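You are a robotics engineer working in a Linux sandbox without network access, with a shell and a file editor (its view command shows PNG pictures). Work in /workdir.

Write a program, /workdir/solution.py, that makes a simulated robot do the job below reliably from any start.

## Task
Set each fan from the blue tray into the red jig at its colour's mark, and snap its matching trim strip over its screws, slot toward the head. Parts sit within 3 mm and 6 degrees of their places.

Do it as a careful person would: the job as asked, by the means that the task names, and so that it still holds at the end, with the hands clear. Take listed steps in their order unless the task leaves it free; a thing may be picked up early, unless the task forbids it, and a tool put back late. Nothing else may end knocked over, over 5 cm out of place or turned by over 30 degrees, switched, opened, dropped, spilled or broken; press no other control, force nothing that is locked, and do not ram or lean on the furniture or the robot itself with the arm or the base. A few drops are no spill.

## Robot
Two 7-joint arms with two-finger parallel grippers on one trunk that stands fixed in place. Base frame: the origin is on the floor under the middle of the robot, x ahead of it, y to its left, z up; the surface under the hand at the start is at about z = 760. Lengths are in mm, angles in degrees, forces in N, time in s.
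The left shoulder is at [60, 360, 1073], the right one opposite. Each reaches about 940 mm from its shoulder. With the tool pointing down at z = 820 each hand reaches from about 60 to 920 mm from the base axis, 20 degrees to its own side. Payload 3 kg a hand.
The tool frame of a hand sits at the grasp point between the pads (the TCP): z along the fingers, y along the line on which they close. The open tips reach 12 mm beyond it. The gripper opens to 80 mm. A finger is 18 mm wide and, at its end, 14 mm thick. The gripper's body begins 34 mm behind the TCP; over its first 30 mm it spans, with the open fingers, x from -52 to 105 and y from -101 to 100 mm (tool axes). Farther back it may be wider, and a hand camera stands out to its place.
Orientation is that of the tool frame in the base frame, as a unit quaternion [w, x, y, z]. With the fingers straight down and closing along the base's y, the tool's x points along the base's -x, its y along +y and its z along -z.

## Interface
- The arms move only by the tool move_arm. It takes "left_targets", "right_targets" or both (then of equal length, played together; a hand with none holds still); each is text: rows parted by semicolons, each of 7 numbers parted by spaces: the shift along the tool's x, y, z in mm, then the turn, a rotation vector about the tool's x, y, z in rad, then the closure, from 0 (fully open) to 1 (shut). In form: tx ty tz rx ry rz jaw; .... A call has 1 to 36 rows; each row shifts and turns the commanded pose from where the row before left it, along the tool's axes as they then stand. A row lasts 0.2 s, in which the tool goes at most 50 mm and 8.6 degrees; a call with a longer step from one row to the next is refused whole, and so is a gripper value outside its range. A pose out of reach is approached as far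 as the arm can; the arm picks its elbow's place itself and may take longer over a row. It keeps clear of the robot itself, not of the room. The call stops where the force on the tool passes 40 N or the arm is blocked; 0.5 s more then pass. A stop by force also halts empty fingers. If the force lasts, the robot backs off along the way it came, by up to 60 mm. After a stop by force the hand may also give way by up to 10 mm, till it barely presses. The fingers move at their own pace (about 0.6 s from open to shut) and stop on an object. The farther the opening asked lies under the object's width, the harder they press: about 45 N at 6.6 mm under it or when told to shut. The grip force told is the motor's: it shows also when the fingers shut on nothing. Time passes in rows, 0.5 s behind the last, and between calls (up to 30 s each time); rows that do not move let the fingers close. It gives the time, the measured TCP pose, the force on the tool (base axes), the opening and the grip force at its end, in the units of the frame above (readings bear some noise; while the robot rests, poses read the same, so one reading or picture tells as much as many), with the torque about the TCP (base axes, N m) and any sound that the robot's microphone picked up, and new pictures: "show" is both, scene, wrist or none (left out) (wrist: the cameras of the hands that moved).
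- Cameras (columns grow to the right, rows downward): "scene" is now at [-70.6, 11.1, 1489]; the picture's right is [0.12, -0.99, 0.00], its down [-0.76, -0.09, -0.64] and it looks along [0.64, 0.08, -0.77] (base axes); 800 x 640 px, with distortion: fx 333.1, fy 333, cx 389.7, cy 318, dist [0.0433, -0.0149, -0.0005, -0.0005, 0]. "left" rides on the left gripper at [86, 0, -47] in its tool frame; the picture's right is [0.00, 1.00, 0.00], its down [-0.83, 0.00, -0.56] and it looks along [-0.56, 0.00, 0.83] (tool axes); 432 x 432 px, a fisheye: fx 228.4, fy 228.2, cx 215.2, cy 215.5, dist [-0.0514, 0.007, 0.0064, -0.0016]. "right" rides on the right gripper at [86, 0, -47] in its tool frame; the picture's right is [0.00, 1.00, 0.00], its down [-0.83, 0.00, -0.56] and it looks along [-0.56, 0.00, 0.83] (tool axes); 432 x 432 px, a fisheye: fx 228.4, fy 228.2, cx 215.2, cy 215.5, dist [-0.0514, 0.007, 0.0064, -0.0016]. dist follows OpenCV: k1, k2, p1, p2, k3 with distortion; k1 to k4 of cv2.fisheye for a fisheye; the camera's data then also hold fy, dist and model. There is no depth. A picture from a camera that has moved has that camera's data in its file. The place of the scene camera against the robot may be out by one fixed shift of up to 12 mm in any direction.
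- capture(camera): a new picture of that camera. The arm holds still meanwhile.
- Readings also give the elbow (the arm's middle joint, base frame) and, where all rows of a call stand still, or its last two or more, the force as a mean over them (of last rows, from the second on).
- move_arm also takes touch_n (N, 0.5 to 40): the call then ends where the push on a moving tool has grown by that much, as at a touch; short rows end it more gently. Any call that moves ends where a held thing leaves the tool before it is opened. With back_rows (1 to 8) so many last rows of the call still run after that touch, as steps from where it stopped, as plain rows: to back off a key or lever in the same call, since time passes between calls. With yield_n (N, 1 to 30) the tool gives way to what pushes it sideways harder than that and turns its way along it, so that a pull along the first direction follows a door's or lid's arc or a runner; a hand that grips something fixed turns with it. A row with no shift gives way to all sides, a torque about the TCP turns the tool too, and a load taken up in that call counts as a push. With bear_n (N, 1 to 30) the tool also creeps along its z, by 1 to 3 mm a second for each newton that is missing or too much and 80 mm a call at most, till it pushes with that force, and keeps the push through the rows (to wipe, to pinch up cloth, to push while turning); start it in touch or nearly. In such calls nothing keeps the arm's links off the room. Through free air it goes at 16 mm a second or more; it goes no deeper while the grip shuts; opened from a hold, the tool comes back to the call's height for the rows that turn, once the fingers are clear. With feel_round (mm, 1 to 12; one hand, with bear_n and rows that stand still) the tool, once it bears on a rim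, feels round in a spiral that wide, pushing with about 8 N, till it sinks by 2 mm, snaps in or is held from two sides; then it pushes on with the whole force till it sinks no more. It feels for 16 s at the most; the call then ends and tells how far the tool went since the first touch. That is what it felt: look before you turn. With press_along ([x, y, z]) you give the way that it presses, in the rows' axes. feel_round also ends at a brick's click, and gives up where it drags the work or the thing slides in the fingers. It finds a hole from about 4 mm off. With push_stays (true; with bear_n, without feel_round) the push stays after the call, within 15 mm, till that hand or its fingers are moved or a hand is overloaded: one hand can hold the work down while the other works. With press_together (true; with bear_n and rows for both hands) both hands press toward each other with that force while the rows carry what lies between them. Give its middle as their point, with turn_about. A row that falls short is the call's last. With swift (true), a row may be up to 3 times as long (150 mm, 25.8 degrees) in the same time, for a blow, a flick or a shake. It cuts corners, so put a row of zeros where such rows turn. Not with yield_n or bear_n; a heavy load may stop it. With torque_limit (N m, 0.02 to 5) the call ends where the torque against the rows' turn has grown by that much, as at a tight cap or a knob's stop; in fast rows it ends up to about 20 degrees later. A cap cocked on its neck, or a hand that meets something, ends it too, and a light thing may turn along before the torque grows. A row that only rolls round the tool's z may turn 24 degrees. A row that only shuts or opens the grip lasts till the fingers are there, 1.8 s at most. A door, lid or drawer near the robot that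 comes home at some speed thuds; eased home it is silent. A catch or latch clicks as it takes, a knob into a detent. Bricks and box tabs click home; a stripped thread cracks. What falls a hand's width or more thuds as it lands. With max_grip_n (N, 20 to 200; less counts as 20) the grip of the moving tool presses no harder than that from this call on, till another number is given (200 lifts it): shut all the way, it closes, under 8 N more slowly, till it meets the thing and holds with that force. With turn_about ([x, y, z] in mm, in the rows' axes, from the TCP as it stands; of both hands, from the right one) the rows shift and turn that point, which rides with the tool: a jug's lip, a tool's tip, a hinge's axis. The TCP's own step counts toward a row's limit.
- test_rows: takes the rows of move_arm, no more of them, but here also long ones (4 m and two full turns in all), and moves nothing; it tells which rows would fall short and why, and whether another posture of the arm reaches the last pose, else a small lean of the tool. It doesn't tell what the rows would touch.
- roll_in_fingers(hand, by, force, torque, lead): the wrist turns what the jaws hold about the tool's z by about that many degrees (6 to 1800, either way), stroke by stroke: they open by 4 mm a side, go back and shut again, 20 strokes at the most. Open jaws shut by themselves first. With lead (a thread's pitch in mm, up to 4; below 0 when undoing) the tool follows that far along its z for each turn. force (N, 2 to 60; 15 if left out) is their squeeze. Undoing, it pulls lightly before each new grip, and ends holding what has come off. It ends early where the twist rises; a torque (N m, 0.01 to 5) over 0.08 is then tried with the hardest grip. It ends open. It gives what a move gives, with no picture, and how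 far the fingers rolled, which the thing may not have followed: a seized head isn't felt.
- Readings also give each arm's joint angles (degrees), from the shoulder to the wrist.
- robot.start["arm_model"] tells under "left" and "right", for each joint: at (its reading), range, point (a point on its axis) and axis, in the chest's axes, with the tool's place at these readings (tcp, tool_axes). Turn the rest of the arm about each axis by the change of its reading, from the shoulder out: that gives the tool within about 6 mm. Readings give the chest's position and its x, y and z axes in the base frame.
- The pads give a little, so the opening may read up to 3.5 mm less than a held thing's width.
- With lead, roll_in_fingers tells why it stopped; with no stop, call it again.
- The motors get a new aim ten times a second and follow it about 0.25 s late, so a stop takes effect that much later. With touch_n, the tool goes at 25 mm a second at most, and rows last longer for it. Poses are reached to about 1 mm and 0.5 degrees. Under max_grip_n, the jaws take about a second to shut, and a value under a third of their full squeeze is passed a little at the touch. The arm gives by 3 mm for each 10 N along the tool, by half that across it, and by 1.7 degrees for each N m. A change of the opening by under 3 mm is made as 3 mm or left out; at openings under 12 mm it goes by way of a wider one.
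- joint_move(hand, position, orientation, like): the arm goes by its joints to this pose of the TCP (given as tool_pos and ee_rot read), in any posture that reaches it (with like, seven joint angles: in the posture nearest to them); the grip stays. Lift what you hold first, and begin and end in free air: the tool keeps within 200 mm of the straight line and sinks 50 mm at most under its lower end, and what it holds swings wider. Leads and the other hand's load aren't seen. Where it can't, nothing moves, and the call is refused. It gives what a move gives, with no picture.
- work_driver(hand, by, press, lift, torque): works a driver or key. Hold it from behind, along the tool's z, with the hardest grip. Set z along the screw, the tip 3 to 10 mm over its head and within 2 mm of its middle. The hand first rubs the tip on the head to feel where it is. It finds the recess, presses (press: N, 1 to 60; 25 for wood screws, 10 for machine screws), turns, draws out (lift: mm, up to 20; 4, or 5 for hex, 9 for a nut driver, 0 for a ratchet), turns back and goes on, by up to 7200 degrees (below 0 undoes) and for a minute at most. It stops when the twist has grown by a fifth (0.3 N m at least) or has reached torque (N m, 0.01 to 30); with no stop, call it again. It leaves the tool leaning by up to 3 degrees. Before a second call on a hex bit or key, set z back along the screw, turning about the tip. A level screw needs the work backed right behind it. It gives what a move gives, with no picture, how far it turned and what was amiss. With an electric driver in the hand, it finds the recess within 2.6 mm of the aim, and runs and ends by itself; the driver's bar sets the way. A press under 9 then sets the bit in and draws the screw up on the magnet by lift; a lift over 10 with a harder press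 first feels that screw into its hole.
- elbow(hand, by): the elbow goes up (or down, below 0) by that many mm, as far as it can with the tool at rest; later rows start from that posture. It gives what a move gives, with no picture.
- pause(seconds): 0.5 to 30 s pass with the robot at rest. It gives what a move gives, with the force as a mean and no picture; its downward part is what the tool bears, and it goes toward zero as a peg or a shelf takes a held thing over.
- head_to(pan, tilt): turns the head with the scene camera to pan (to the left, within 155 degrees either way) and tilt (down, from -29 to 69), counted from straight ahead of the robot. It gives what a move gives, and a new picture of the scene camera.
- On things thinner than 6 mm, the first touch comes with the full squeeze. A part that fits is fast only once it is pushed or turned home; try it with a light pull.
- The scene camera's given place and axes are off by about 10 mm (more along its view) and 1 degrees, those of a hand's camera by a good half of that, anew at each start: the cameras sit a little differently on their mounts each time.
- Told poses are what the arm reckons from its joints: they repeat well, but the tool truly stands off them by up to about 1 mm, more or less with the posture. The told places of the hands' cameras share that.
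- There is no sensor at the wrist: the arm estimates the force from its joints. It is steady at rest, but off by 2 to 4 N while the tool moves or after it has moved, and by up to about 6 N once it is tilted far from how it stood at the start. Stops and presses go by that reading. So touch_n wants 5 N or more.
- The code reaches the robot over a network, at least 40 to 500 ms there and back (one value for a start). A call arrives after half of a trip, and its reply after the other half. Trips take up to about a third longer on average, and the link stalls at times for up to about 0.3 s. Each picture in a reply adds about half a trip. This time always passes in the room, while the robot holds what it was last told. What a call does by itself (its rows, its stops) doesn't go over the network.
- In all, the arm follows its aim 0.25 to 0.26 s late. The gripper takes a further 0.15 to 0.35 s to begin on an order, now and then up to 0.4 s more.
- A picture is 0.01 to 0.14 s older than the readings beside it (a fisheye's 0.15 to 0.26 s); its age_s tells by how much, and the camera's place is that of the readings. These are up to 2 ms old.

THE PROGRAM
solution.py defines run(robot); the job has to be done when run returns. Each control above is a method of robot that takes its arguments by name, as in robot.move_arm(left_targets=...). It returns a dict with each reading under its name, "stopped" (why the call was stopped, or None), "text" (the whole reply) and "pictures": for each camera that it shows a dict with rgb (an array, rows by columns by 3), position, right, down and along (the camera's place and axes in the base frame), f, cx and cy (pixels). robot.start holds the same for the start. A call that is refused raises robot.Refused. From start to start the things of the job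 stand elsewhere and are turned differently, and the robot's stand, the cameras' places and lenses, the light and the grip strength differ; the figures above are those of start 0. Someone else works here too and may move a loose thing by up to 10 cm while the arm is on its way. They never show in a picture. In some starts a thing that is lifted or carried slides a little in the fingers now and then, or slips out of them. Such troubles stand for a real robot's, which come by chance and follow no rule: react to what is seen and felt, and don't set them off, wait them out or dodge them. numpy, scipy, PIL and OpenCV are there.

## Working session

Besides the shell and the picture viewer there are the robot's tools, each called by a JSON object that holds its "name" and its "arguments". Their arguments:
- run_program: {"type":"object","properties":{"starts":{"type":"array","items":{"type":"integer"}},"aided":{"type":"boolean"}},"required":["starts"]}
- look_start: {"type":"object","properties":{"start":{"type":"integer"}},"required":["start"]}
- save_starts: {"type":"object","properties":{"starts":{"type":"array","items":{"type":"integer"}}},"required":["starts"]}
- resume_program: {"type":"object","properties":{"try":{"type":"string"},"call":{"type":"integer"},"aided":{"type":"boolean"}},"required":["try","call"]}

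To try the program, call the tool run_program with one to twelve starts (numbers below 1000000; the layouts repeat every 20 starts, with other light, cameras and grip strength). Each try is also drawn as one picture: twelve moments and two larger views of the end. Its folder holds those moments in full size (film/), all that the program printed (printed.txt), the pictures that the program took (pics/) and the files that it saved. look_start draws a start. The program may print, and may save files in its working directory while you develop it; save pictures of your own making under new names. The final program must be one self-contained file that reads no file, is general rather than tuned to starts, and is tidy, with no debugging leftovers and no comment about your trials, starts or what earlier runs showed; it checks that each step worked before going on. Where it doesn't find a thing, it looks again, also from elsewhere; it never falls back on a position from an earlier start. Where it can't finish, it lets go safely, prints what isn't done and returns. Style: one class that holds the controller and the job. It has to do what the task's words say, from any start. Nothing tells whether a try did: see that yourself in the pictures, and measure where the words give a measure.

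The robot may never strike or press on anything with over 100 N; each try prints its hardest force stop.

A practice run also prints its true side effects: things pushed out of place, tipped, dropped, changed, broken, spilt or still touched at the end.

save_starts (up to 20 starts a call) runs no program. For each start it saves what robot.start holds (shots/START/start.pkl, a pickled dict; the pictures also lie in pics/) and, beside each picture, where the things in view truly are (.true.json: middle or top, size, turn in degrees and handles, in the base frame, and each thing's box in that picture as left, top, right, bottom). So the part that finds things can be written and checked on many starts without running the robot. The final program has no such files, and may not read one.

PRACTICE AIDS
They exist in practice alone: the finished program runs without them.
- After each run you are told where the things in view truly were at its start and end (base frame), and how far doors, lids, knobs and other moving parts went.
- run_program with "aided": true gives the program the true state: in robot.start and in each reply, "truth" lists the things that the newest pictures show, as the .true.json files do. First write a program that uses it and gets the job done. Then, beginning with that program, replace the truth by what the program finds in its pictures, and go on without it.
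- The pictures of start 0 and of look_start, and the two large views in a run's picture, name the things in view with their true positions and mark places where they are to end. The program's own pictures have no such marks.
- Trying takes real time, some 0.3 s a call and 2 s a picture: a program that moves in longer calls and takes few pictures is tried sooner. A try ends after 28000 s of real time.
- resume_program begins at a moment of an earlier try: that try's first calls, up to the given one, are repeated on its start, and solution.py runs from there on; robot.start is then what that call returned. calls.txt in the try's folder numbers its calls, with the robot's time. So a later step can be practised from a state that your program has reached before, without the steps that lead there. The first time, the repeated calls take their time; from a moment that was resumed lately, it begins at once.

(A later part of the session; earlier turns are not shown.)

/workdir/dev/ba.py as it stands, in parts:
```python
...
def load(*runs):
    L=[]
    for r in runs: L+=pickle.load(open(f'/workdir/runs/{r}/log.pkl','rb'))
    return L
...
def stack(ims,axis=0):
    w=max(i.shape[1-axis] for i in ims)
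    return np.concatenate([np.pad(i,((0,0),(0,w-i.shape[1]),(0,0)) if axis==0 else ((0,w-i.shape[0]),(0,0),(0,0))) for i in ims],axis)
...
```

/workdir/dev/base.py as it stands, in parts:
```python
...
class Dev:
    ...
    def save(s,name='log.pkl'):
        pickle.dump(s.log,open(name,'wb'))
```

```bash
cd /workdir/dev; cat > core.py <<'EOF'
from types import SimpleNamespace

import cv2
import numpy as np
from scipy.ndimage import gaussian_filter1d
from scipy.spatial.transform import Rotation

def frame(x=0.0, y=0.0, z=0.0, yaw=0.0, pitch=0.0, roll=0.0):
    """A pose as a 4 x 4 matrix."""
    pose = np.eye(4)
    pose[:3, :3] = Rotation.from_euler("ZYX", [yaw, pitch, roll], degrees=True).as_matrix()
    pose[:3, 3] = x, y, z
    return pose


def angles(pose):
    """Yaw, pitch and roll of a pose."""
    r = pose[:3, :3]
    return np.degrees([np.arctan2(r[1, 0], r[0, 0]), -np.arcsin(np.clip(r[2, 0], -1, 1)), np.arctan2(r[2, 1], r[2, 2])])


def twist(six):
    """The pose made by a shift and a rotation vector in degrees."""
    pose = np.eye(4)
    pose[:3, :3] = cv2.Rodrigues(np.radians(six[3:6]))[0]
    pose[:3, 3] = six[:3]
    return pose


inv = np.linalg.inv


def apply(pose, points):
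    return np.asarray(points, float) @ pose[:3, :3].T + pose[:3, 3]


def pixels(view, points):
    """Where points, given in the camera's frame, lie in its picture."""
    x, y, z = np.moveaxis(points, -1, 0)
    k = view.dist
    if view.fisheye:
        radius = np.maximum(np.hypot(x, y), 1e-9)
        off_axis = np.minimum(np.arctan2(radius, z), 1.3)
        square = off_axis ** 2
        scale = off_axis * (1 + square * (k[0] + square * (k[1] + square * (k[2] + square * k[3])))) / radius
        x, y = x * scale, y * scale
    else:
        x, y = x / np.maximum(z, 1e-3), y / np.maximum(z, 1e-3)
        square = np.minimum(x * x + y * y, 3.0)
        scale = 1 + square * (k[0] + square * (k[1] + square * k[4]))
        x, y = (x * scale + 2 * k[2] * x * y + k[3] * (square + 2 * x * x),
                y * scale + 2 * k[3] * x * y + k[2] * (square + 2 * y * y))
    return np.stack([x, y], -1) * view.focal + view.centre


def sample(image, spots):
    """The image's values at these pixel positions; zero outside."""
    flat = np.clip(spots, -9, 9999).astype(np.float32)
    if flat.ndim == 2:
        return cv2.remap(image, flat[None], None, cv2.INTER_LINEAR)[0]
    return cv2.remap(image, flat, None, cv2.INTER_LINEAR)


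def values_at(view, image, pose, points):
    """The image's values at points that are given in the frame `pose`."""
    return sample(image, pixels(view, apply(inv(view.pose) @ pose, points)))


def stadium(length, width, spacing=2.5):
    """Points and outward normals round a slot shape with round ends."""
    straight, radius = (length - width) / 2, width / 2
    along = np.linspace(-straight, straight, int(2 * straight / spacing) + 1)
    arc = np.linspace(-np.pi / 2, np.pi / 2, 13)[1:-1]
    side = np.tile([0.0, 1.0, 0.0], (len(along), 1))
    end = np.stack([np.cos(arc), np.sin(arc), 0 * arc], 1)
    spine = np.outer(np.r_[along, along, [straight] * len(arc), [-straight] * len(arc)], [1, 0, 0])
    normals = np.vstack([side, -side, end, -end])
    return spine + radius * normals, normals


def rectangle(x0, x1, y0, y1, spacing=3.0):
    """Points and outward normals round a rectangle."""
    xs, ys = np.arange(x0 + 1.5, x1 - 1, spacing), np.arange(y0 + 1.5, y1 - 1, spacing)
    rows = [(x, y, 0, 0, way, 0) for y, way in ((y0, -1), (y1, 1)) for x in xs]
    rows += [(x, y, 0, way, 0, 0) for x, way in ((x0, -1), (x1, 1)) for y in ys]
    return np.hsplit(np.array(rows, float), 2)


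def trace(edge, to_camera, reach):
    """Looks along the normals of an outline for the places where the edge's image falls off."""
    points = apply(to_camera, edge.points)
    spots = pixels(edge.view, points)
    along = pixels(edge.view, apply(to_camera, edge.points + 0.2 * np.cross([0, 0, 1], edge.normals))) - spots
    along /= np.maximum(np.linalg.norm(along, axis=1, keepdims=True), 1e-9)
    across = along[:, ::-1] * [1, -1]
    outward = pixels(edge.view, apply(to_camera, edge.points + 0.2 * edge.normals)) - spots
    across *= np.sign(np.sum(outward * across, 1, keepdims=True))
    steps = np.arange(-reach - 2, reach + 2.1, 0.5)
    lines = spots[:, None] + steps[:, None] * across[:, None]
    profile = np.mean([sample(edge.image, lines + side * along[:, None]) for side in (-1.2, 0, 1.2)], 0)
    slope = -2 * gaussian_filter1d(profile, 1.3, axis=1, order=1)
    peak = np.argmax(slope[:, 4:-4], 1) + 4
    before, top, after = (slope[np.arange(len(peak)), peak + k] for k in (-1, 0, 1))
    offset = steps[peak] + 0.25 * (before - after) / np.minimum(before - 2 * top + after, -1e-6)
    crest = (top >= before) & (top >= after)
    found = spots + np.where(crest, offset, 0)[:, None] * across
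    seen = sample(edge.clear, found) > 0.99
    if edge.raised:
        seen &= np.sum((inv(to_camera)[:3, 3] - edge.points) * edge.normals, 1) < 0.1 * np.linalg.norm(points, axis=1)
    good = seen & crest & (top > edge.contrast)
    return edge.points[good], found[good], across[good], int(seen.sum())


def fit_edges(edges, place, spread, reaches):
    """Fits outlines to pictures.

    place(unknowns) gives each edge's model-to-camera pose; spread is how far each unknown may be off zero.
    Returns the unknowns, the number of outline points that agree, and their share of those in sight.
    """
    spread = np.asarray(spread, float)
    scaled = np.zeros(len(spread))
    for reach in reaches:
        traces = [trace(edge, pose, reach) for edge, pose in zip(edges, place(scaled * spread))]
        if not any(len(points) for points, *_ in traces):
            return scaled * spread, 0, 0.0

        def misses(guess):
            return np.concatenate([np.sum((pixels(edge.view, apply(pose, points)) - found) * across, 1)
                                   for edge, pose, (points, found, across, _) in zip(edges, place(guess * spread), traces)])

        miss = misses(scaled)
        slopes = np.stack([(misses(scaled + 0.01 * unit) - miss) / 0.01 for unit in np.eye(len(scaled))], 1)
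        noise = 0.2 * reach
        step = np.zeros(len(scaled))
        for softness in (4, 2, 1, 1, 1):
            weight = 1 / (noise ** 2 * (1 + ((miss + slopes @ step) / (softness * noise)) ** 2))
            normal = slopes.T @ (weight[:, None] * slopes) + np.eye(len(scaled))
            step = -np.linalg.solve(normal, slopes.T @ (weight * miss) + scaled)
        scaled += step
    agreeing = int(np.sum(np.abs(misses(scaled)) < 0.7))
    return scaled * spread, agreeing, agreeing / max(sum(seen for *_, seen in traces), 1)
EOF
cat > t_cal.py <<'EOF'
from core import *
import pickle,sys,time,glob
np.set_printoptions(precision=2,suppress=True,linewidth=200)
def tool_of(last,h):
    q=last[h+'_ee_rot'];T=np.eye(4);T[:3,:3]=Rotation.from_quat([*q[1:],q[0]]).as_matrix();T[:3,3]=last[h+'_tool_pos'];return T
def mkview(pic):
    T=np.eye(4);R=np.stack([pic['right'],pic['down'],pic['along']],1);T[:3,:3]=Rotation.from_matrix(R).as_matrix();T[:3,3]=pic['position']
    return SimpleNamespace(rgb=pic['rgb'].astype(np.float32),pose=T,fisheye=pic['model']=='fisheye',dist=pic['dist'],focal=np.array([pic['f'],pic['fy']]),centre=np.array([pic['cx'],pic['cy']]))
def plate_edge(v):
    hi,lo=v.rgb.max(2),v.rgb.min(2)
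    col=cv2.dilate(((hi-lo>0.3*hi)&(hi-lo>22)).astype(np.uint8),np.ones((7,7),np.uint8))
    yy,xx=np.indices(hi.shape)
    clear=(col==0)&(np.hypot(xx-216,yy-216)<228)&((yy<275)|((abs(xx-216)>110)&(yy<330)))
    P,N=rectangle(-99,99,-153,153)
    return SimpleNamespace(view=v,image=v.rgb.mean(2),clear=clear.astype(np.float32),points=P,normals=N,raised=True,contrast=6)
if __name__=='__main__':
  for r in sorted(glob.glob('../runs/006_*')):
    L=pickle.load(open(r+'/log.pkl','rb'));J=frame(*L[0]['J'])@frame(z=1)
    for h in ('left','right'):
        ls=[l for l in L[1:] if l['hand']==h and l['tag']=='cal']
        tz=[l for l in L[1:] if l['hand']==h and l['tag']=='touch'][0]['last'][h+'_tool_pos'][2]-12
        for mode in (0,1):
            vs=[mkview(l['pic']) for l in ls];tools=[tool_of(l['last'],h) for l in ls]
            M=np.mean([inv(t)@v.pose for t,v in zip(tools,vs)],0);M[:3,:3]=Rotation.from_matrix(M[:3,:3]).as_matrix()
            if mode==1:
                for t,v in zip(tools,vs): v.pose[:3,3]=t[:3,3]+(v.pose@inv(M))[:3,:3]@M[:3,3]
            E=[plate_edge(v) for v in vs];t0=time.time()
            def place(x): return [inv(v.pose@twist(x[12+6*i:])@twist(x[:6]))@J@twist(x[6:12]) for i,v in enumerate(vs)]
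            x,n,sh=fit_edges(E,place,[4,4,4,.6,.6,.6,10,10,3,.1,.1,2]+[.25,.25,.25,.04,.04,.04]*len(vs),(20,12,6,3,2,2))
            print(r[-7:],h[0],mode,'cam',x[:6],'jig',x[6:12],'touch',round(tz-767,1),n,round(sh,2),'rms',x[12:].reshape(-1,6)[:,:3].std().round(2),x[12:].reshape(-1,6)[:,3:].std().round(3),round(time.time()-t0,1))
EOF
python3 t_cal.py
```

```text
start11 l 0 cam [2.45 1.64 3.98 0.52 0.34 0.22] jig [ 0.36 -0.57  1.04 -0.09 -0.13 -0.08] touch 0.4 919 1.0 rms 0.11 0.021 0.1
start11 l 1 cam [2.59 1.35 3.79 0.52 0.39 0.15] jig [-0.01 -0.28  1.06 -0.09 -0.13  0.01] touch 0.4 919 1.0 rms 0.13 0.02 0.1
start11 r 0 cam [-2.46  2.53 17.2  -0.22  0.22 -0.26] jig [ 0.96 -0.97  7.05 -0.04 -0.05  0.19] touch 0.5 775 1.0 rms 0.13 0.018 0.1
start11 r 1 cam [-2.09  2.14 16.79 -0.23  0.19 -0.18] jig [ 0.47 -0.53  7.18 -0.03 -0.05  0.11] touch 0.5 776 1.0 rms 0.17 0.018 0.1
start13 l 0 cam [ 5.73 -4.01  0.46 -0.42 -0.   -0.55] jig [-0.01 -0.15  1.54 -0.03 -0.05 -0.04] touch 0.3 900 1.0 rms 0.12 0.019 0.1
start13 l 1 cam [ 5.62 -4.18  0.37 -0.43  0.02 -0.62] jig [-0.24 -0.32  1.59 -0.04 -0.03  0.03] touch 0.3 897 1.0 rms 0.09 0.018 0.1
start13 r 0 cam [ 4.7   2.22 -1.75  0.01 -0.13 -0.01] jig [ 0.41 -0.11 -1.44 -0.02 -0.03  0.03] touch 0.1 971 1.0 rms 0.11 0.019 0.1
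start13 r 1 cam [ 5.04  1.71 -2.13  0.   -0.18  0.02] jig [-0.41  0.15 -1.39 -0.04 -0.04 -0.03] touch 0.1 971 1.0 rms 0.11 0.02 0.1
start17 l 0 cam [ 2.72 -0.49 -2.65 -0.11  0.62  0.  ] jig [-0.37  0.72 -1.3  -0.09 -0.01  0.14] touch 0.2 1047 1.0 rms 0.21 0.031 0.1
start17 l 1 cam [ 2.76 -0.37 -2.6  -0.11  0.6   0.03] jig [-0.23  0.77 -1.27 -0.08  0.01  0.11] touch 0.2 1050 1.0 rms 0.18 0.03 0.1
start17 r 0 cam [ 2.01 -2.63 -2.69 -0.13  0.58  0.01] jig [-1.32 -0.11 -0.42 -0.01 -0.01 -0.  ] touch 0.6 982 1.0 rms 0.16 0.026 0.1
start17 r 1 cam [ 1.98 -2.13 -2.23 -0.12  0.62 -0.02] jig [-0.48 -0.   -0.51  0.   -0.    0.04] touch 0.6 982 1.0 rms 0.1 0.028 0.1
_start2 l 0 cam [ 6.05 -5.12 -8.81 -0.1  -0.49 -0.11] jig [ 0.09  0.24 -2.46 -0.04 -0.09  0.03] touch 0.5 1010 1.0 rms 0.11 0.018 0.1
_start2 l 1 cam [ 6.21 -5.12 -8.75 -0.09 -0.5  -0.12] jig [ 0.06  0.38 -2.48 -0.05 -0.07  0.04] touch 0.5 1010 1.0 rms 0.07 0.016 0.1
_start2 r 0 cam [-0.97  1.04 -0.05  0.2   0.53  0.5 ] jig [-0.13 -0.5  -0.5  -0.03 -0.07  0.02] touch 0.1 1032 1.0 rms 0.18 0.017 0.1
_start2 r 1 cam [-0.52  0.86 -0.16  0.2   0.52  0.58] jig [-0.41  0.19 -0.46  0.   -0.08 -0.06] touch 0.1 1032 1.0 rms 0.16 0.018 0.1
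_start6 l 0 cam [ 1.89 -0.89  1.75  0.11  0.42 -0.45] jig [-0.6  -0.29  0.92 -0.07 -0.05 -0.17] touch 0.5 965 1.0 rms 0.14 0.037 0.1
_start6 l 1 cam [ 1.95 -0.9   1.76  0.1   0.48 -0.54] jig [-0.47 -0.05  0.94 -0.06 -0.05 -0.06] touch 0.5 962 1.0 rms 0.17 0.037 0.1
_start6 r 0 cam [ 0.25 -1.48  8.59 -0.05 -0.16  0.1 ] jig [-0.46 -0.76  4.42  0.02 -0.02 -0.11] touch 0.4 941 1.0 rms 0.13 0.018 0.1
_start6 r 1 cam [ 0.78 -1.28  8.73 -0.05 -0.18  0.07] jig [-0.13 -0.19  4.39 -0.01 -0.02 -0.1 ] touch 0.4 943 1.0 rms 0.11 0.02 0.1
_start9 l 0 cam [ 4.58 -1.05 -0.5   0.22  0.14 -0.92] jig [ 0.16 -0.41  0.2  -0.13 -0.05  0.02] touch 0.2 928 1.0 rms 0.08 0.015 0.1
_start9 l 1 cam [ 4.65 -1.07 -0.47  0.21  0.05 -0.78] jig [ 0.01 -0.52  0.15 -0.13 -0.06 -0.15] touch 0.2 929 1.0 rms 0.11 0.017 0.1
_start9 r 0 cam [-3.15 -0.46 -3.93 -0.13  0.49 -0.12] jig [ 0.44 -0.71 -1.75 -0.13 -0.03 -0.08] touch -0.1 1027 1.0 rms 0.19 0.021 0.1
_start9 r 1 cam [-3.58 -0.56 -4.04 -0.13  0.57 -0.24] jig [ 0.07 -1.01 -1.7  -0.13 -0.02  0.07] touch -0.1 1027 1.0 rms 0.13 0.019 0.1
```

```bash
cd /workdir; ls; ls dev runs; cat dev/core.py; cat dev/base.py
```

```text
dev
pics
runs
shots
solution.py
start0
view
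dev:
ba.py
ba0.pkl
ba_fan.py
ba_jig.py
ba_strip.py
base.py
collect.py
core.py
explore1.py
explore2.py
explore3.py
t_cal.py
vis.py

runs:
002_start13
003_start0
004_start0
005_start0
006_start11
006_start13
006_start17
006_start2
006_start6
006_start9
from types import SimpleNamespace

import cv2
import numpy as np
from scipy.ndimage import gaussian_filter1d
from scipy.spatial.transform import Rotation

def frame(x=0.0, y=0.0, z=0.0, yaw=0.0, pitch=0.0, roll=0.0):
    """A pose as a 4 x 4 matrix."""
    pose = np.eye(4)
    pose[:3, :3] = Rotation.from_euler("ZYX", [yaw, pitch, roll], degrees=True).as_matrix()
    pose[:3, 3] = x, y, z
    return pose


def angles(pose):
    """Yaw, pitch and roll of a pose."""
    r = pose[:3, :3]
    return np.degrees([np.arctan2(r[1, 0], r[0, 0]), -np.arcsin(np.clip(r[2, 0], -1, 1)), np.arctan2(r[2, 1], r[2, 2])])


def twist(six):
    """The pose made by a shift and a rotation vector in degrees."""
    pose = np.eye(4)
    pose[:3, :3] = cv2.Rodrigues(np.radians(six[3:6]))[0]
    pose[:3, 3] = six[:3]
    return pose


inv = np.linalg.inv


def apply(pose, points):
    return np.asarray(points, float) @ pose[:3, :3].T + pose[:3, 3]


def pixels(view, points):
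    """Where points, given in the camera's frame, lie in its picture."""
    x, y, z = np.moveaxis(points, -1, 0)
    k = view.dist
    if view.fisheye:
        radius = np.maximum(np.hypot(x, y), 1e-9)
        off_axis = np.minimum(np.arctan2(radius, z), 1.3)
        square = off_axis ** 2
        scale = off_axis * (1 + square * (k[0] + square * (k[1] + square * (k[2] + square * k[3])))) / radius
        x, y = x * scale, y * scale
    else:
        x, y = x / np.maximum(z, 1e-3), y / np.maximum(z, 1e-3)
        square = np.minimum(x * x + y * y, 3.0)
        scale = 1 + square * (k[0] + square * (k[1] + square * k[4]))
        x, y = (x * scale + 2 * k[2] * x * y + k[3] * (square + 2 * x * x),
                y * scale + 2 * k[3] * x * y + k[2] * (square + 2 * y * y))
    return np.stack([x, y], -1) * view.focal + view.centre


def sample(image, spots):
    """The image's values at these pixel positions; zero outside."""
    flat = np.clip(spots, -9, 9999).astype(np.float32)
    if flat.ndim == 2:
        return cv2.remap(image, flat[None], None, cv2.INTER_LINEAR)[0]
    return cv2.remap(image, flat, None, cv2.INTER_LINEAR)


def values_at(view, image, pose, points):
    """The image's values at points that are given in the frame `pose`."""
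    return sample(image, pixels(view, apply(inv(view.pose) @ pose, points)))


def stadium(length, width, spacing=2.5):
    """Points and outward normals round a slot shape with round ends."""
    straight, radius = (length - width) / 2, width / 2
    along = np.linspace(-straight, straight, int(2 * straight / spacing) + 1)
    arc = np.linspace(-np.pi / 2, np.pi / 2, 13)[1:-1]
    side = np.tile([0.0, 1.0, 0.0], (len(along), 1))
    end = np.stack([np.cos(arc), np.sin(arc), 0 * arc], 1)
    spine = np.outer(np.r_[along, along, [straight] * len(arc), [-straight] * len(arc)], [1, 0, 0])
    normals = np.vstack([side, -side, end, -end])
    return spine + radius * normals, normals


def rectangle(x0, x1, y0, y1, spacing=3.0):
    """Points and outward normals round a rectangle."""
    xs, ys = np.arange(x0 + 1.5, x1 - 1, spacing), np.arange(y0 + 1.5, y1 - 1, spacing)
    rows = [(x, y, 0, 0, way, 0) for y, way in ((y0, -1), (y1, 1)) for x in xs]
    rows += [(x, y, 0, way, 0, 0) for x, way in ((x0, -1), (x1, 1)) for y in ys]
    return np.hsplit(np.array(rows, float), 2)


def trace(edge, to_camera, reach):
    """Looks along the normals of an outline for the places where the edge's image falls off."""
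    points = apply(to_camera, edge.points)
    spots = pixels(edge.view, points)
    along = pixels(edge.view, apply(to_camera, edge.points + 0.2 * np.cross([0, 0, 1], edge.normals))) - spots
    along /= np.maximum(np.linalg.norm(along, axis=1, keepdims=True), 1e-9)
    across = along[:, ::-1] * [1, -1]
    outward = pixels(edge.view, apply(to_camera, edge.points + 0.2 * edge.normals)) - spots
    across *= np.sign(np.sum(outward * across, 1, keepdims=True))
    steps = np.arange(-reach - 2, reach + 2.1, 0.5)
    lines = spots[:, None] + steps[:, None] * across[:, None]
    profile = np.mean([sample(edge.image, lines + side * along[:, None]) for side in (-1.2, 0, 1.2)], 0)
    slope = -2 * gaussian_filter1d(profile, 1.3, axis=1, order=1)
    peak = np.argmax(slope[:, 4:-4], 1) + 4
    before, top, after = (slope[np.arange(len(peak)), peak + k] for k in (-1, 0, 1))
    offset = steps[peak] + 0.25 * (before - after) / np.minimum(before - 2 * top + after, -1e-6)
    crest = (top >= before) & (top >= after)
    found = spots + np.where(crest, offset, 0)[:, None] * across
    seen = sample(edge.clear, found) > 0.99
    if edge.raised:
        seen &= np.sum((inv(to_camera)[:3, 3] - edge.points) * edge.normals, 1) < 0.1 * np.linalg.norm(points, axis=1)
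    good = seen & crest & (top > edge.contrast)
    return edge.points[good], found[good], across[good], int(seen.sum())


def fit_edges(edges, place, spread, reaches):
    """Fits outlines to pictures.

    place(unknowns) gives each edge's model-to-camera pose; spread is how far each unknown may be off zero.
    Returns the unknowns, the number of outline points that agree, and their share of those in sight.
    """
    spread = np.asarray(spread, float)
    scaled = np.zeros(len(spread))
    for reach in reaches:
        traces = [trace(edge, pose, reach) for edge, pose in zip(edges, place(scaled * spread))]
        if not any(len(points) for points, *_ in traces):
            return scaled * spread, 0, 0.0

        def misses(guess):
            return np.concatenate([np.sum((pixels(edge.view, apply(pose, points)) - found) * across, 1)
                                   for edge, pose, (points, found, across, _) in zip(edges, place(guess * spread), traces)])

        miss = misses(scaled)
        slopes = np.stack([(misses(scaled + 0.01 * unit) - miss) / 0.01 for unit in np.eye(len(scaled))], 1)
        noise = 0.2 * reach
        step = np.zeros(len(scaled))
        for softness in (4, 2, 1, 1, 1):
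            weight = 1 / (noise ** 2 * (1 + ((miss + slopes @ step) / (softness * noise)) ** 2))
            normal = slopes.T @ (weight[:, None] * slopes) + np.eye(len(scaled))
            step = -np.linalg.solve(normal, slopes.T @ (weight * miss) + scaled)
        scaled += step
    agreeing = int(np.sum(np.abs(misses(scaled)) < 0.7))
    return scaled * spread, agreeing, agreeing / max(sum(seen for *_, seen in traces), 1)
import numpy as np, pickle, time
from scipy.spatial.transform import Rotation as Rot
np.set_printoptions(precision=2,suppress=True,linewidth=200)
DOWN = np.array([[-1.,0,0],[0,1,0],[0,0,-1]])
def down(yaw=0., pitch=0., roll=0.):
    return (Rot.from_euler('z',yaw,degrees=True)*Rot.from_euler('y',pitch,degrees=True)*Rot.from_euler('x',roll,degrees=True)).as_matrix()@DOWN

class Dev:
    def __init__(s, robot):
        s.r=robot; s.last=robot.start; s.jaw={'left':0.,'right':0.}; s.log=[]
        for h in s.jaw:
            s.jaw[h]=0. if s.last[h+'_gripper_width']>78 else 1-s.last[h+'_gripper_width']/80
        s.cmd={h:s.pose(h) for h in s.jaw}
    def pose(s,h):
        q=s.last[h+'_ee_rot']
        return np.array(s.last[h+'_tool_pos'],float), Rot.from_quat([q[1],q[2],q[3],q[0]]).as_matrix()
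    def rows(s,h,p,R,step=40,jaw=None,n=None):
        p0,R0=s.cmd[h]
        rv=Rot.from_matrix(R0.T@R).as_rotvec()
        n=n or int(max(1,np.ceil(np.linalg.norm(p-p0)/step),np.ceil(np.degrees(np.linalg.norm(rv))/8)))
        if jaw is not None: s.jaw[h]=jaw
        out=[];Rc=R0
        for i in range(n):
            d=Rc.T@((p-p0)/n)
            out.append([*d,*(rv/n),s.jaw[h]])
            Rc=Rc@Rot.from_rotvec(rv/n).as_matrix()
        return out
    def txt(s,rows): return '; '.join(' '.join(f'{v:.5f}' for v in r) for r in rows)
    def go(s,h,p=None,R=None,step=40,jaw=None,hold=0,**kw):
        p=np.array(s.cmd[h][0] if p is None else p,float)
        if R is None: R=s.cmd[h][1]
        rows=s.rows(h,p,R,step,jaw)+[[0,0,0,0,0,0,s.jaw[h]]]*hold
        s.last=s.r.move_arm(**{h+'_targets':s.txt(rows)},**kw)
        p0=s.cmd[h][0]
        s.cmd[h]=(p,R)
        if s.last['stopped']:
            u=p-p0;u/=max(np.linalg.norm(u),1e-9)
            s.cmd[h]=(p0+u*(u@(s.pose(h)[0]-p0)),R)
        s.rep(h,p,R)
        return s.last
    def by(s,h,d,**kw): return s.go(h,s.cmd[h][0]+d,**kw)
    def rep(s,h,p=None,R=None):
        l=s.last
        e=''
        if p is not None:
            pp,RR=s.pose(h); e=f'err {np.round(pp-p,1)} {np.degrees(Rot.from_matrix(RR@R.T).as_rotvec()).round(2)}'
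        print(f"t={l['time_s']} {h[0]} {l[h+'_tool_pos']} F={l[h+'_contact_force']} T={l[h+'_wrist_torque']} w={l[h+'_gripper_width']} g={l[h+'_grip_force']} {e} {l['stopped'] or ''}")
        extra=[x for x in l['text'].split('\n') if x.split(':')[0] not in s.r.start and 'joints allow' not in x and 'mean force' not in x and not x.startswith('stopped')]
        if extra: print('    ',extra)
    def snap(s,h,tag=''):
        r=s.r.capture(camera=h)
        pic=r['pictures'][h]
        rec=dict(tag=tag,pic=pic,hand=h,truth=r.get('truth'),last={k:v for k,v in s.last.items() if k not in('pictures','truth')})
        s.log.append(rec)
        print('snap',len(s.log)-1,tag)
        return pic
    def save(s,name='log.pkl'):
        pickle.dump(s.log,open(name,'wb'))
```

```bash
cd /workdir; cat dev/t_cal.py; cat dev/collect.py; cat dev/ba.py; cat dev/vis.py
```

```text
from core import *
import pickle,sys,time,glob
np.set_printoptions(precision=2,suppress=True,linewidth=200)
def tool_of(last,h):
    q=last[h+'_ee_rot'];T=np.eye(4);T[:3,:3]=Rotation.from_quat([*q[1:],q[0]]).as_matrix();T[:3,3]=last[h+'_tool_pos'];return T
def mkview(pic):
    T=np.eye(4);R=np.stack([pic['right'],pic['down'],pic['along']],1);T[:3,:3]=Rotation.from_matrix(R).as_matrix();T[:3,3]=pic['position']
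    return SimpleNamespace(rgb=pic['rgb'].astype(np.float32),pose=T,fisheye=pic['model']=='fisheye',dist=pic['dist'],focal=np.array([pic['f'],pic['fy']]),centre=np.array([pic['cx'],pic['cy']]))
def plate_edge(v):
    hi,lo=v.rgb.max(2),v.rgb.min(2)
    col=cv2.dilate(((hi-lo>0.3*hi)&(hi-lo>22)).astype(np.uint8),np.ones((7,7),np.uint8))
    yy,xx=np.indices(hi.shape)
    clear=(col==0)&(np.hypot(xx-216,yy-216)<228)&((yy<275)|((abs(xx-216)>110)&(yy<330)))
    P,N=rectangle(-99,99,-153,153)
    return SimpleNamespace(view=v,image=v.rgb.mean(2),clear=clear.astype(np.float32),points=P,normals=N,raised=True,contrast=6)
if __name__=='__main__':
  for r in sorted(glob.glob('../runs/006_*')):
    L=pickle.load(open(r+'/log.pkl','rb'));J=frame(*L[0]['J'])@frame(z=1)
    for h in ('left','right'):
        ls=[l for l in L[1:] if l['hand']==h and l['tag']=='cal']
        tz=[l for l in L[1:] if l['hand']==h and l['tag']=='touch'][0]['last'][h+'_tool_pos'][2]-12
        for mode in (0,1):
            vs=[mkview(l['pic']) for l in ls];tools=[tool_of(l['last'],h) for l in ls]
            M=np.mean([inv(t)@v.pose for t,v in zip(tools,vs)],0);M[:3,:3]=Rotation.from_matrix(M[:3,:3]).as_matrix()
            if mode==1:
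                for t,v in zip(tools,vs): v.pose[:3,3]=t[:3,3]+(v.pose@inv(M))[:3,:3]@M[:3,3]
            E=[plate_edge(v) for v in vs];t0=time.time()
            def place(x): return [inv(v.pose@twist(x[12+6*i:])@twist(x[:6]))@J@twist(x[6:12]) for i,v in enumerate(vs)]
            x,n,sh=fit_edges(E,place,[4,4,4,.6,.6,.6,10,10,3,.1,.1,2]+[.25,.25,.25,.04,.04,.04]*len(vs),(20,12,6,3,2,2))
            print(r[-7:],h[0],mode,'cam',x[:6],'jig',x[6:12],'touch',round(tz-767,1),n,round(sh,2),'rms',x[12:].reshape(-1,6)[:,:3].std().round(2),x[12:].reshape(-1,6)[:,3:].std().round(3),round(time.time()-t0,1))
def run(robot):
    d=Dev(robot)
    try: job(d)
    finally: d.save()
def job(d):
    T={t['name']:t for t in d.r.start['truth']}
    J=np.array(T['yellow trim strip']['centre'])+[8,209,0]; J[2]=766
    d.log.append(dict(J=J,start={k:v for k,v in d.r.start.items()}))
    for h,s in (('left',1),('right',-1)):
        o='right' if s==1 else 'left'
        d.go(o,(430,-s*380,1020),down(0))
        d.go(h,J+[0,s*30,260],down(0))
        for p,yaw in (((10,0,170),0),((0,0,120),70*s),((10,110*s,130),0),((0,0,120),-70*s),((72,76*s,50),0)):
            d.go(h,J+p,down(yaw),hold=1,jaw=1); d.snap(h,'cal')
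        d.go(h,J+[72,76*s,20]); d.go(h,J+[72,76*s,5],step=1,touch_n=5); d.snap(h,'touch')
        d.by(h,[0,0,120])
        if s==1:
            c=np.array(T['fan tray']['centre'])
            d.go(h,c+[0,0,220],jaw=0.45,hold=1); d.snap(h,'tray')
            for n in ('blue','pink'):
                c=np.array(T[n+' tray fan']['centre'])
                d.go(h,c+[10,0,70],hold=1); d.snap(h,'fan '+n)
            d.by(h,[0,0,100])
            for dx in (-19,30):
                p0,R0=d.cmd[h]
                r=d.r.test_rows(left_targets=d.txt(d.rows(h,J+[dx,-114,37],down(0),n=1)))
                print({k:v for k,v in r.items() if k!='truth'})
        else:
            d.go(h,J+[0,-275,170],jaw=0.67,hold=1); d.snap(h,'holder')
            d.go(h,J+[30,-209,70],hold=1); d.snap(h,'strip')
import sys; sys.path.insert(0,'/workdir/dev')
from vis import *
from scipy.spatial.transform import Rotation as Rot
from scipy.optimize import least_squares
from scipy.ndimage import map_coordinates, gaussian_filter1d
np.set_printoptions(precision=2,suppress=True,linewidth=200)
def corr(pic,d):
    R=np.stack([pic['right'],pic['down'],pic['along']],1)
    U,_,V=np.linalg.svd(R);R=U@V
    q=dict(pic); q['position']=pic['position']+R@d[:3]
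    R=R@Rot.from_rotvec(np.radians(d[3:6])).as_matrix()
    q['right'],q['down'],q['along']=R.T
    return q
def seg(a,b,step=3,n=None,trim=1.5):
    a=np.array(a,float);b=np.array(b,float);L=np.linalg.norm(b-a);t=(b-a)/L
    s=np.linspace(trim,L-trim,n or max(2,int(L/step)))
    return a+s[:,None]*t, np.tile(t,(len(s),1))
def search(img,uv,nrm,R,pol):
    # img float HxWxC ; pol: vector per sample to project colour gradient on (None: magnitude)
    s=np.arange(-R-2,R+2.01,0.5); tan=np.stack([-nrm[:,1],nrm[:,0]],1)
    prof=0
    for o in (-1.5,0,1.5):
        xy=(uv[:,None]+s[None,:,None]*nrm[:,None]+o*tan[:,None]).astype(np.float32)
        prof=prof+cv2.remap(img,xy[...,0],xy[...,1],cv2.INTER_CUBIC)/3
    g=gaussian_filter1d(prof,1.2,axis=1,order=1)*2
    g=np.linalg.norm(g,axis=2) if pol is None else np.einsum('ijk,ik->ij',g,pol)
    g=g[:,3:-3];s=s[3:-3]
    k=np.argmax(g[:,1:-1],1)+1;i=np.arange(len(k))
    a,b,c=g[i,k-1],g[i,k],g[i,k+1]
    ok=(b>=a)&(b>=c)
    off=s[k]+0.25*(a-c)/np.minimum(a-2*b+c,-1e-6)
    return np.where(ok,off,0),np.where(ok,b,0)
def load(*runs):
    L=[]
    for r in runs: L+=pickle.load(open(f'/workdir/runs/{r}/log.pkl','rb'))
    return L
def plane(pic,o,u,v,u0,u1,v0,v1,res=0.15,step=5,g=0.7):
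    us=np.arange(u0,u1,res);vs=np.arange(v1,v0,-res)
    P=np.array(o,float)+us[None,:,None]*np.array(u,float)+vs[:,None,None]*np.array(v,float)
    uv=project(pic,P).astype(np.float32)
    im=gain(cv2.remap(pic['rgb'],uv[...,0],uv[...,1],cv2.INTER_CUBIC),g).copy()
    for a in np.arange(np.ceil(u0/step)*step,u1,step):
        c=int(round((a-u0)/res)); cv2.putText(im,f'{a:.0f}',(c-8,12),0,0.35,(0,255,0),1)
        for b in np.arange(np.ceil(v0/step)*step,v1,step):
            r=int(round((v1-b)/res)); cv2.circle(im,(c,r),1,(0,255,0),-1)
    for b in np.arange(np.ceil(v0/step)*step,v1,step):
        r=int(round((v1-b)/res)); cv2.putText(im,f'{b:.0f}',(2,r+4),0,0.35,(0,255,0),1)
    return im
def stack(ims,axis=0):
    w=max(i.shape[1-axis] for i in ims)
    return np.concatenate([np.pad(i,((0,0),(0,w-i.shape[1]),(0,0)) if axis==0 else ((0,w-i.shape[0]),(0,0),(0,0))) for i in ims],axis)
def cal0():
    L=load('003_start0','004_start0');p,d,e=pickle.load(open('/workdir/dev/ba0.pkl','rb'))
    return [corr(corr(l['pic'],e.get(i,np.zeros(6))),d[int(l['hand']=='left')]) for i,l in enumerate(L)]
def stadium(a,b,z=0,n=(20,7),x=0):
    # half length a, half width b ; returns points, outward normals
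    s=np.linspace(-(a-b),a-b,n[0]); t=np.linspace(-np.pi/2,np.pi/2,n[1]+2)[1:-1]
    P=np.vstack([np.c_[s,s*0+b],np.c_[s,s*0-b],np.c_[a-b+b*np.cos(t),b*np.sin(t)],np.c_[-(a-b)-b*np.cos(t),b*np.sin(t)]])
    N=np.vstack([np.c_[s*0,s*0+1],np.c_[s*0,s*0-1],np.c_[np.cos(t),np.sin(t)],np.c_[-np.cos(t),np.sin(t)]])
    return np.c_[P+[x,0],np.full(len(P),z)],np.c_[N,np.zeros(len(N))]
def normals(c,P,N,up=(0,0,1.)):
    T=np.cross(up,N)
    uv=project(c,P);t=project(c,P+0.2*T)-uv;t/=np.linalg.norm(t,axis=1)[:,None];n=np.stack([-t[:,1],t[:,0]],1)
    n*=np.sign(((project(c,P+N*.2)-uv)*n).sum(1))[:,None]
    return uv,n
import numpy as np, cv2, pickle
from PIL import Image
def project(pic,P):
    P=np.asarray(P,float)
    d=P-pic['position']
    x=d@pic['right'];y=d@pic['down'];z=d@pic['along']
    k=pic['dist']
    if pic['model']=='fisheye':
        r=np.hypot(x,y);th=np.arctan2(r,z)
        td=th*(1+k[0]*th**2+k[1]*th**4+k[2]*th**6+k[3]*th**8)
        s=td/np.maximum(r,1e-9)
        return np.stack([pic['cx']+pic['f']*x*s,pic['cy']+pic['fy']*y*s],-1)
    x=x/z;y=y/z;r2=x*x+y*y
    s=1+k[0]*r2+k[1]*r2**2+k[4]*r2**3
    return np.stack([pic['cx']+pic['f']*(x*s+2*k[2]*x*y+k[3]*(r2+2*x*x)),pic['cy']+pic['fy']*(y*s+k[2]*(r2+2*y*y)+2*k[3]*x*y)],-1)
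def ray(pic,uv):
    uv=np.asarray(uv,float).reshape(-1,1,2)
    K=np.array([[pic['f'],0,pic['cx']],[0,pic['fy'],pic['cy']],[0,0,1]])
    if pic['model']=='fisheye': n=cv2.fisheye.undistortPoints(uv,K,np.array(pic['dist']))
    else: n=cv2.undistortPoints(uv,K,np.array(pic['dist']))
    n=n.reshape(-1,2)
    d=n[:,:1]*pic['right']+n[:,1:]*pic['down']+pic['along']
    return d/np.linalg.norm(d,axis=1,keepdims=True)
def ortho(pic,x0,x1,y0,y1,z,res=0.25):
    # rows: x descending (far at top), cols: y descending (left at left)
    xs=np.arange(x1,x0,-res);ys=np.arange(y1,y0,-res)
    X,Y=np.meshgrid(xs,ys,indexing='ij')
    uv=project(pic,np.stack([X,Y,np.full_like(X,z)],-1)).astype(np.float32)
    return cv2.remap(pic['rgb'],uv[...,0],uv[...,1],cv2.INTER_CUBIC)
def gain(im,g=0.6):
    return (255*(im/255.)**g).astype(np.uint8)
def grid(im,x0,x1,y0,y1,res,step=10):
    im=im.copy()
    for x in np.arange(np.ceil(x0/step)*step,x1,step):
        r=int(round((x1-x)/res)); cv2.line(im,(0,r),(8,r),(0,255,0),1); cv2.putText(im,f'{x:.0f}',(9,r+3),0,0.35,(0,255,0),1)
    for y in np.arange(np.ceil(y0/step)*step,y1,step):
        c=int(round((y1-y)/res)); cv2.line(im,(c,0),(c,8),(0,255,0),1); cv2.putText(im,f'{y:.0f}',(c-10,18),0,0.3,(0,255,0),1)
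    return im
```

View /workdir/start0/pics/000_scene.png

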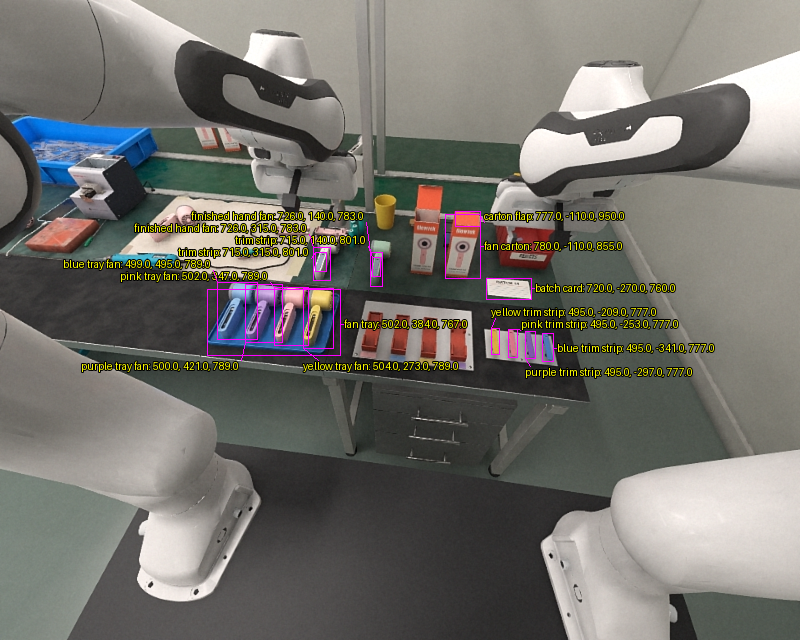

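```bash
cd /workdir/dev; cat > sheet.py <<'E'
import sys,pickle,numpy as np,cv2
from PIL import Image
def sheet(ims,cols,labels=None,scale=1.0,name='../view/sheet.png'):
    ims=[cv2.resize(np.clip(i,0,255).astype(np.uint8) if i.ndim==3 else np.dstack([np.clip(i,0,255).astype(np.uint8)]*3),None,fx=scale,fy=scale,interpolation=cv2.INTER_AREA if scale<1 else cv2.INTER_CUBIC) for i in ims]
    h=max(i.shape[0] for i in ims);w=max(i.shape[1] for i in ims)
    rows=(len(ims)+cols-1)//cols
    out=np.zeros((rows*h,cols*w,3),np.uint8)
    for k,i in enumerate(ims):
        i=i.copy()
        if labels: cv2.putText(i,str(labels[k]),(3,14),0,0.45,(0,255,0),1)
        out[k//cols*h:k//cols*h+i.shape[0],k%cols*w:k%cols*w+i.shape[1]]=i
    Image.fromarray(out).save(name)
E
python -c "
from sheet import *
L=pickle.load(open('../runs/006_start6/log.pkl','rb'))[1:]
sheet([l['pic']['rgb'] for l in L],5,[l['hand'][0]+' '+l['tag'] for l in L],0.75)
L=pickle.load(open('../runs/005_start0/log.pkl','rb'))
sheet([l['pic']['rgb'] for l in L],6,[str(i)+l['hand'][0]+' '+l['tag'] for i,l in enumerate(L)],0.7,'../view/sheet2.png')
"
```

```text
(no output)
```

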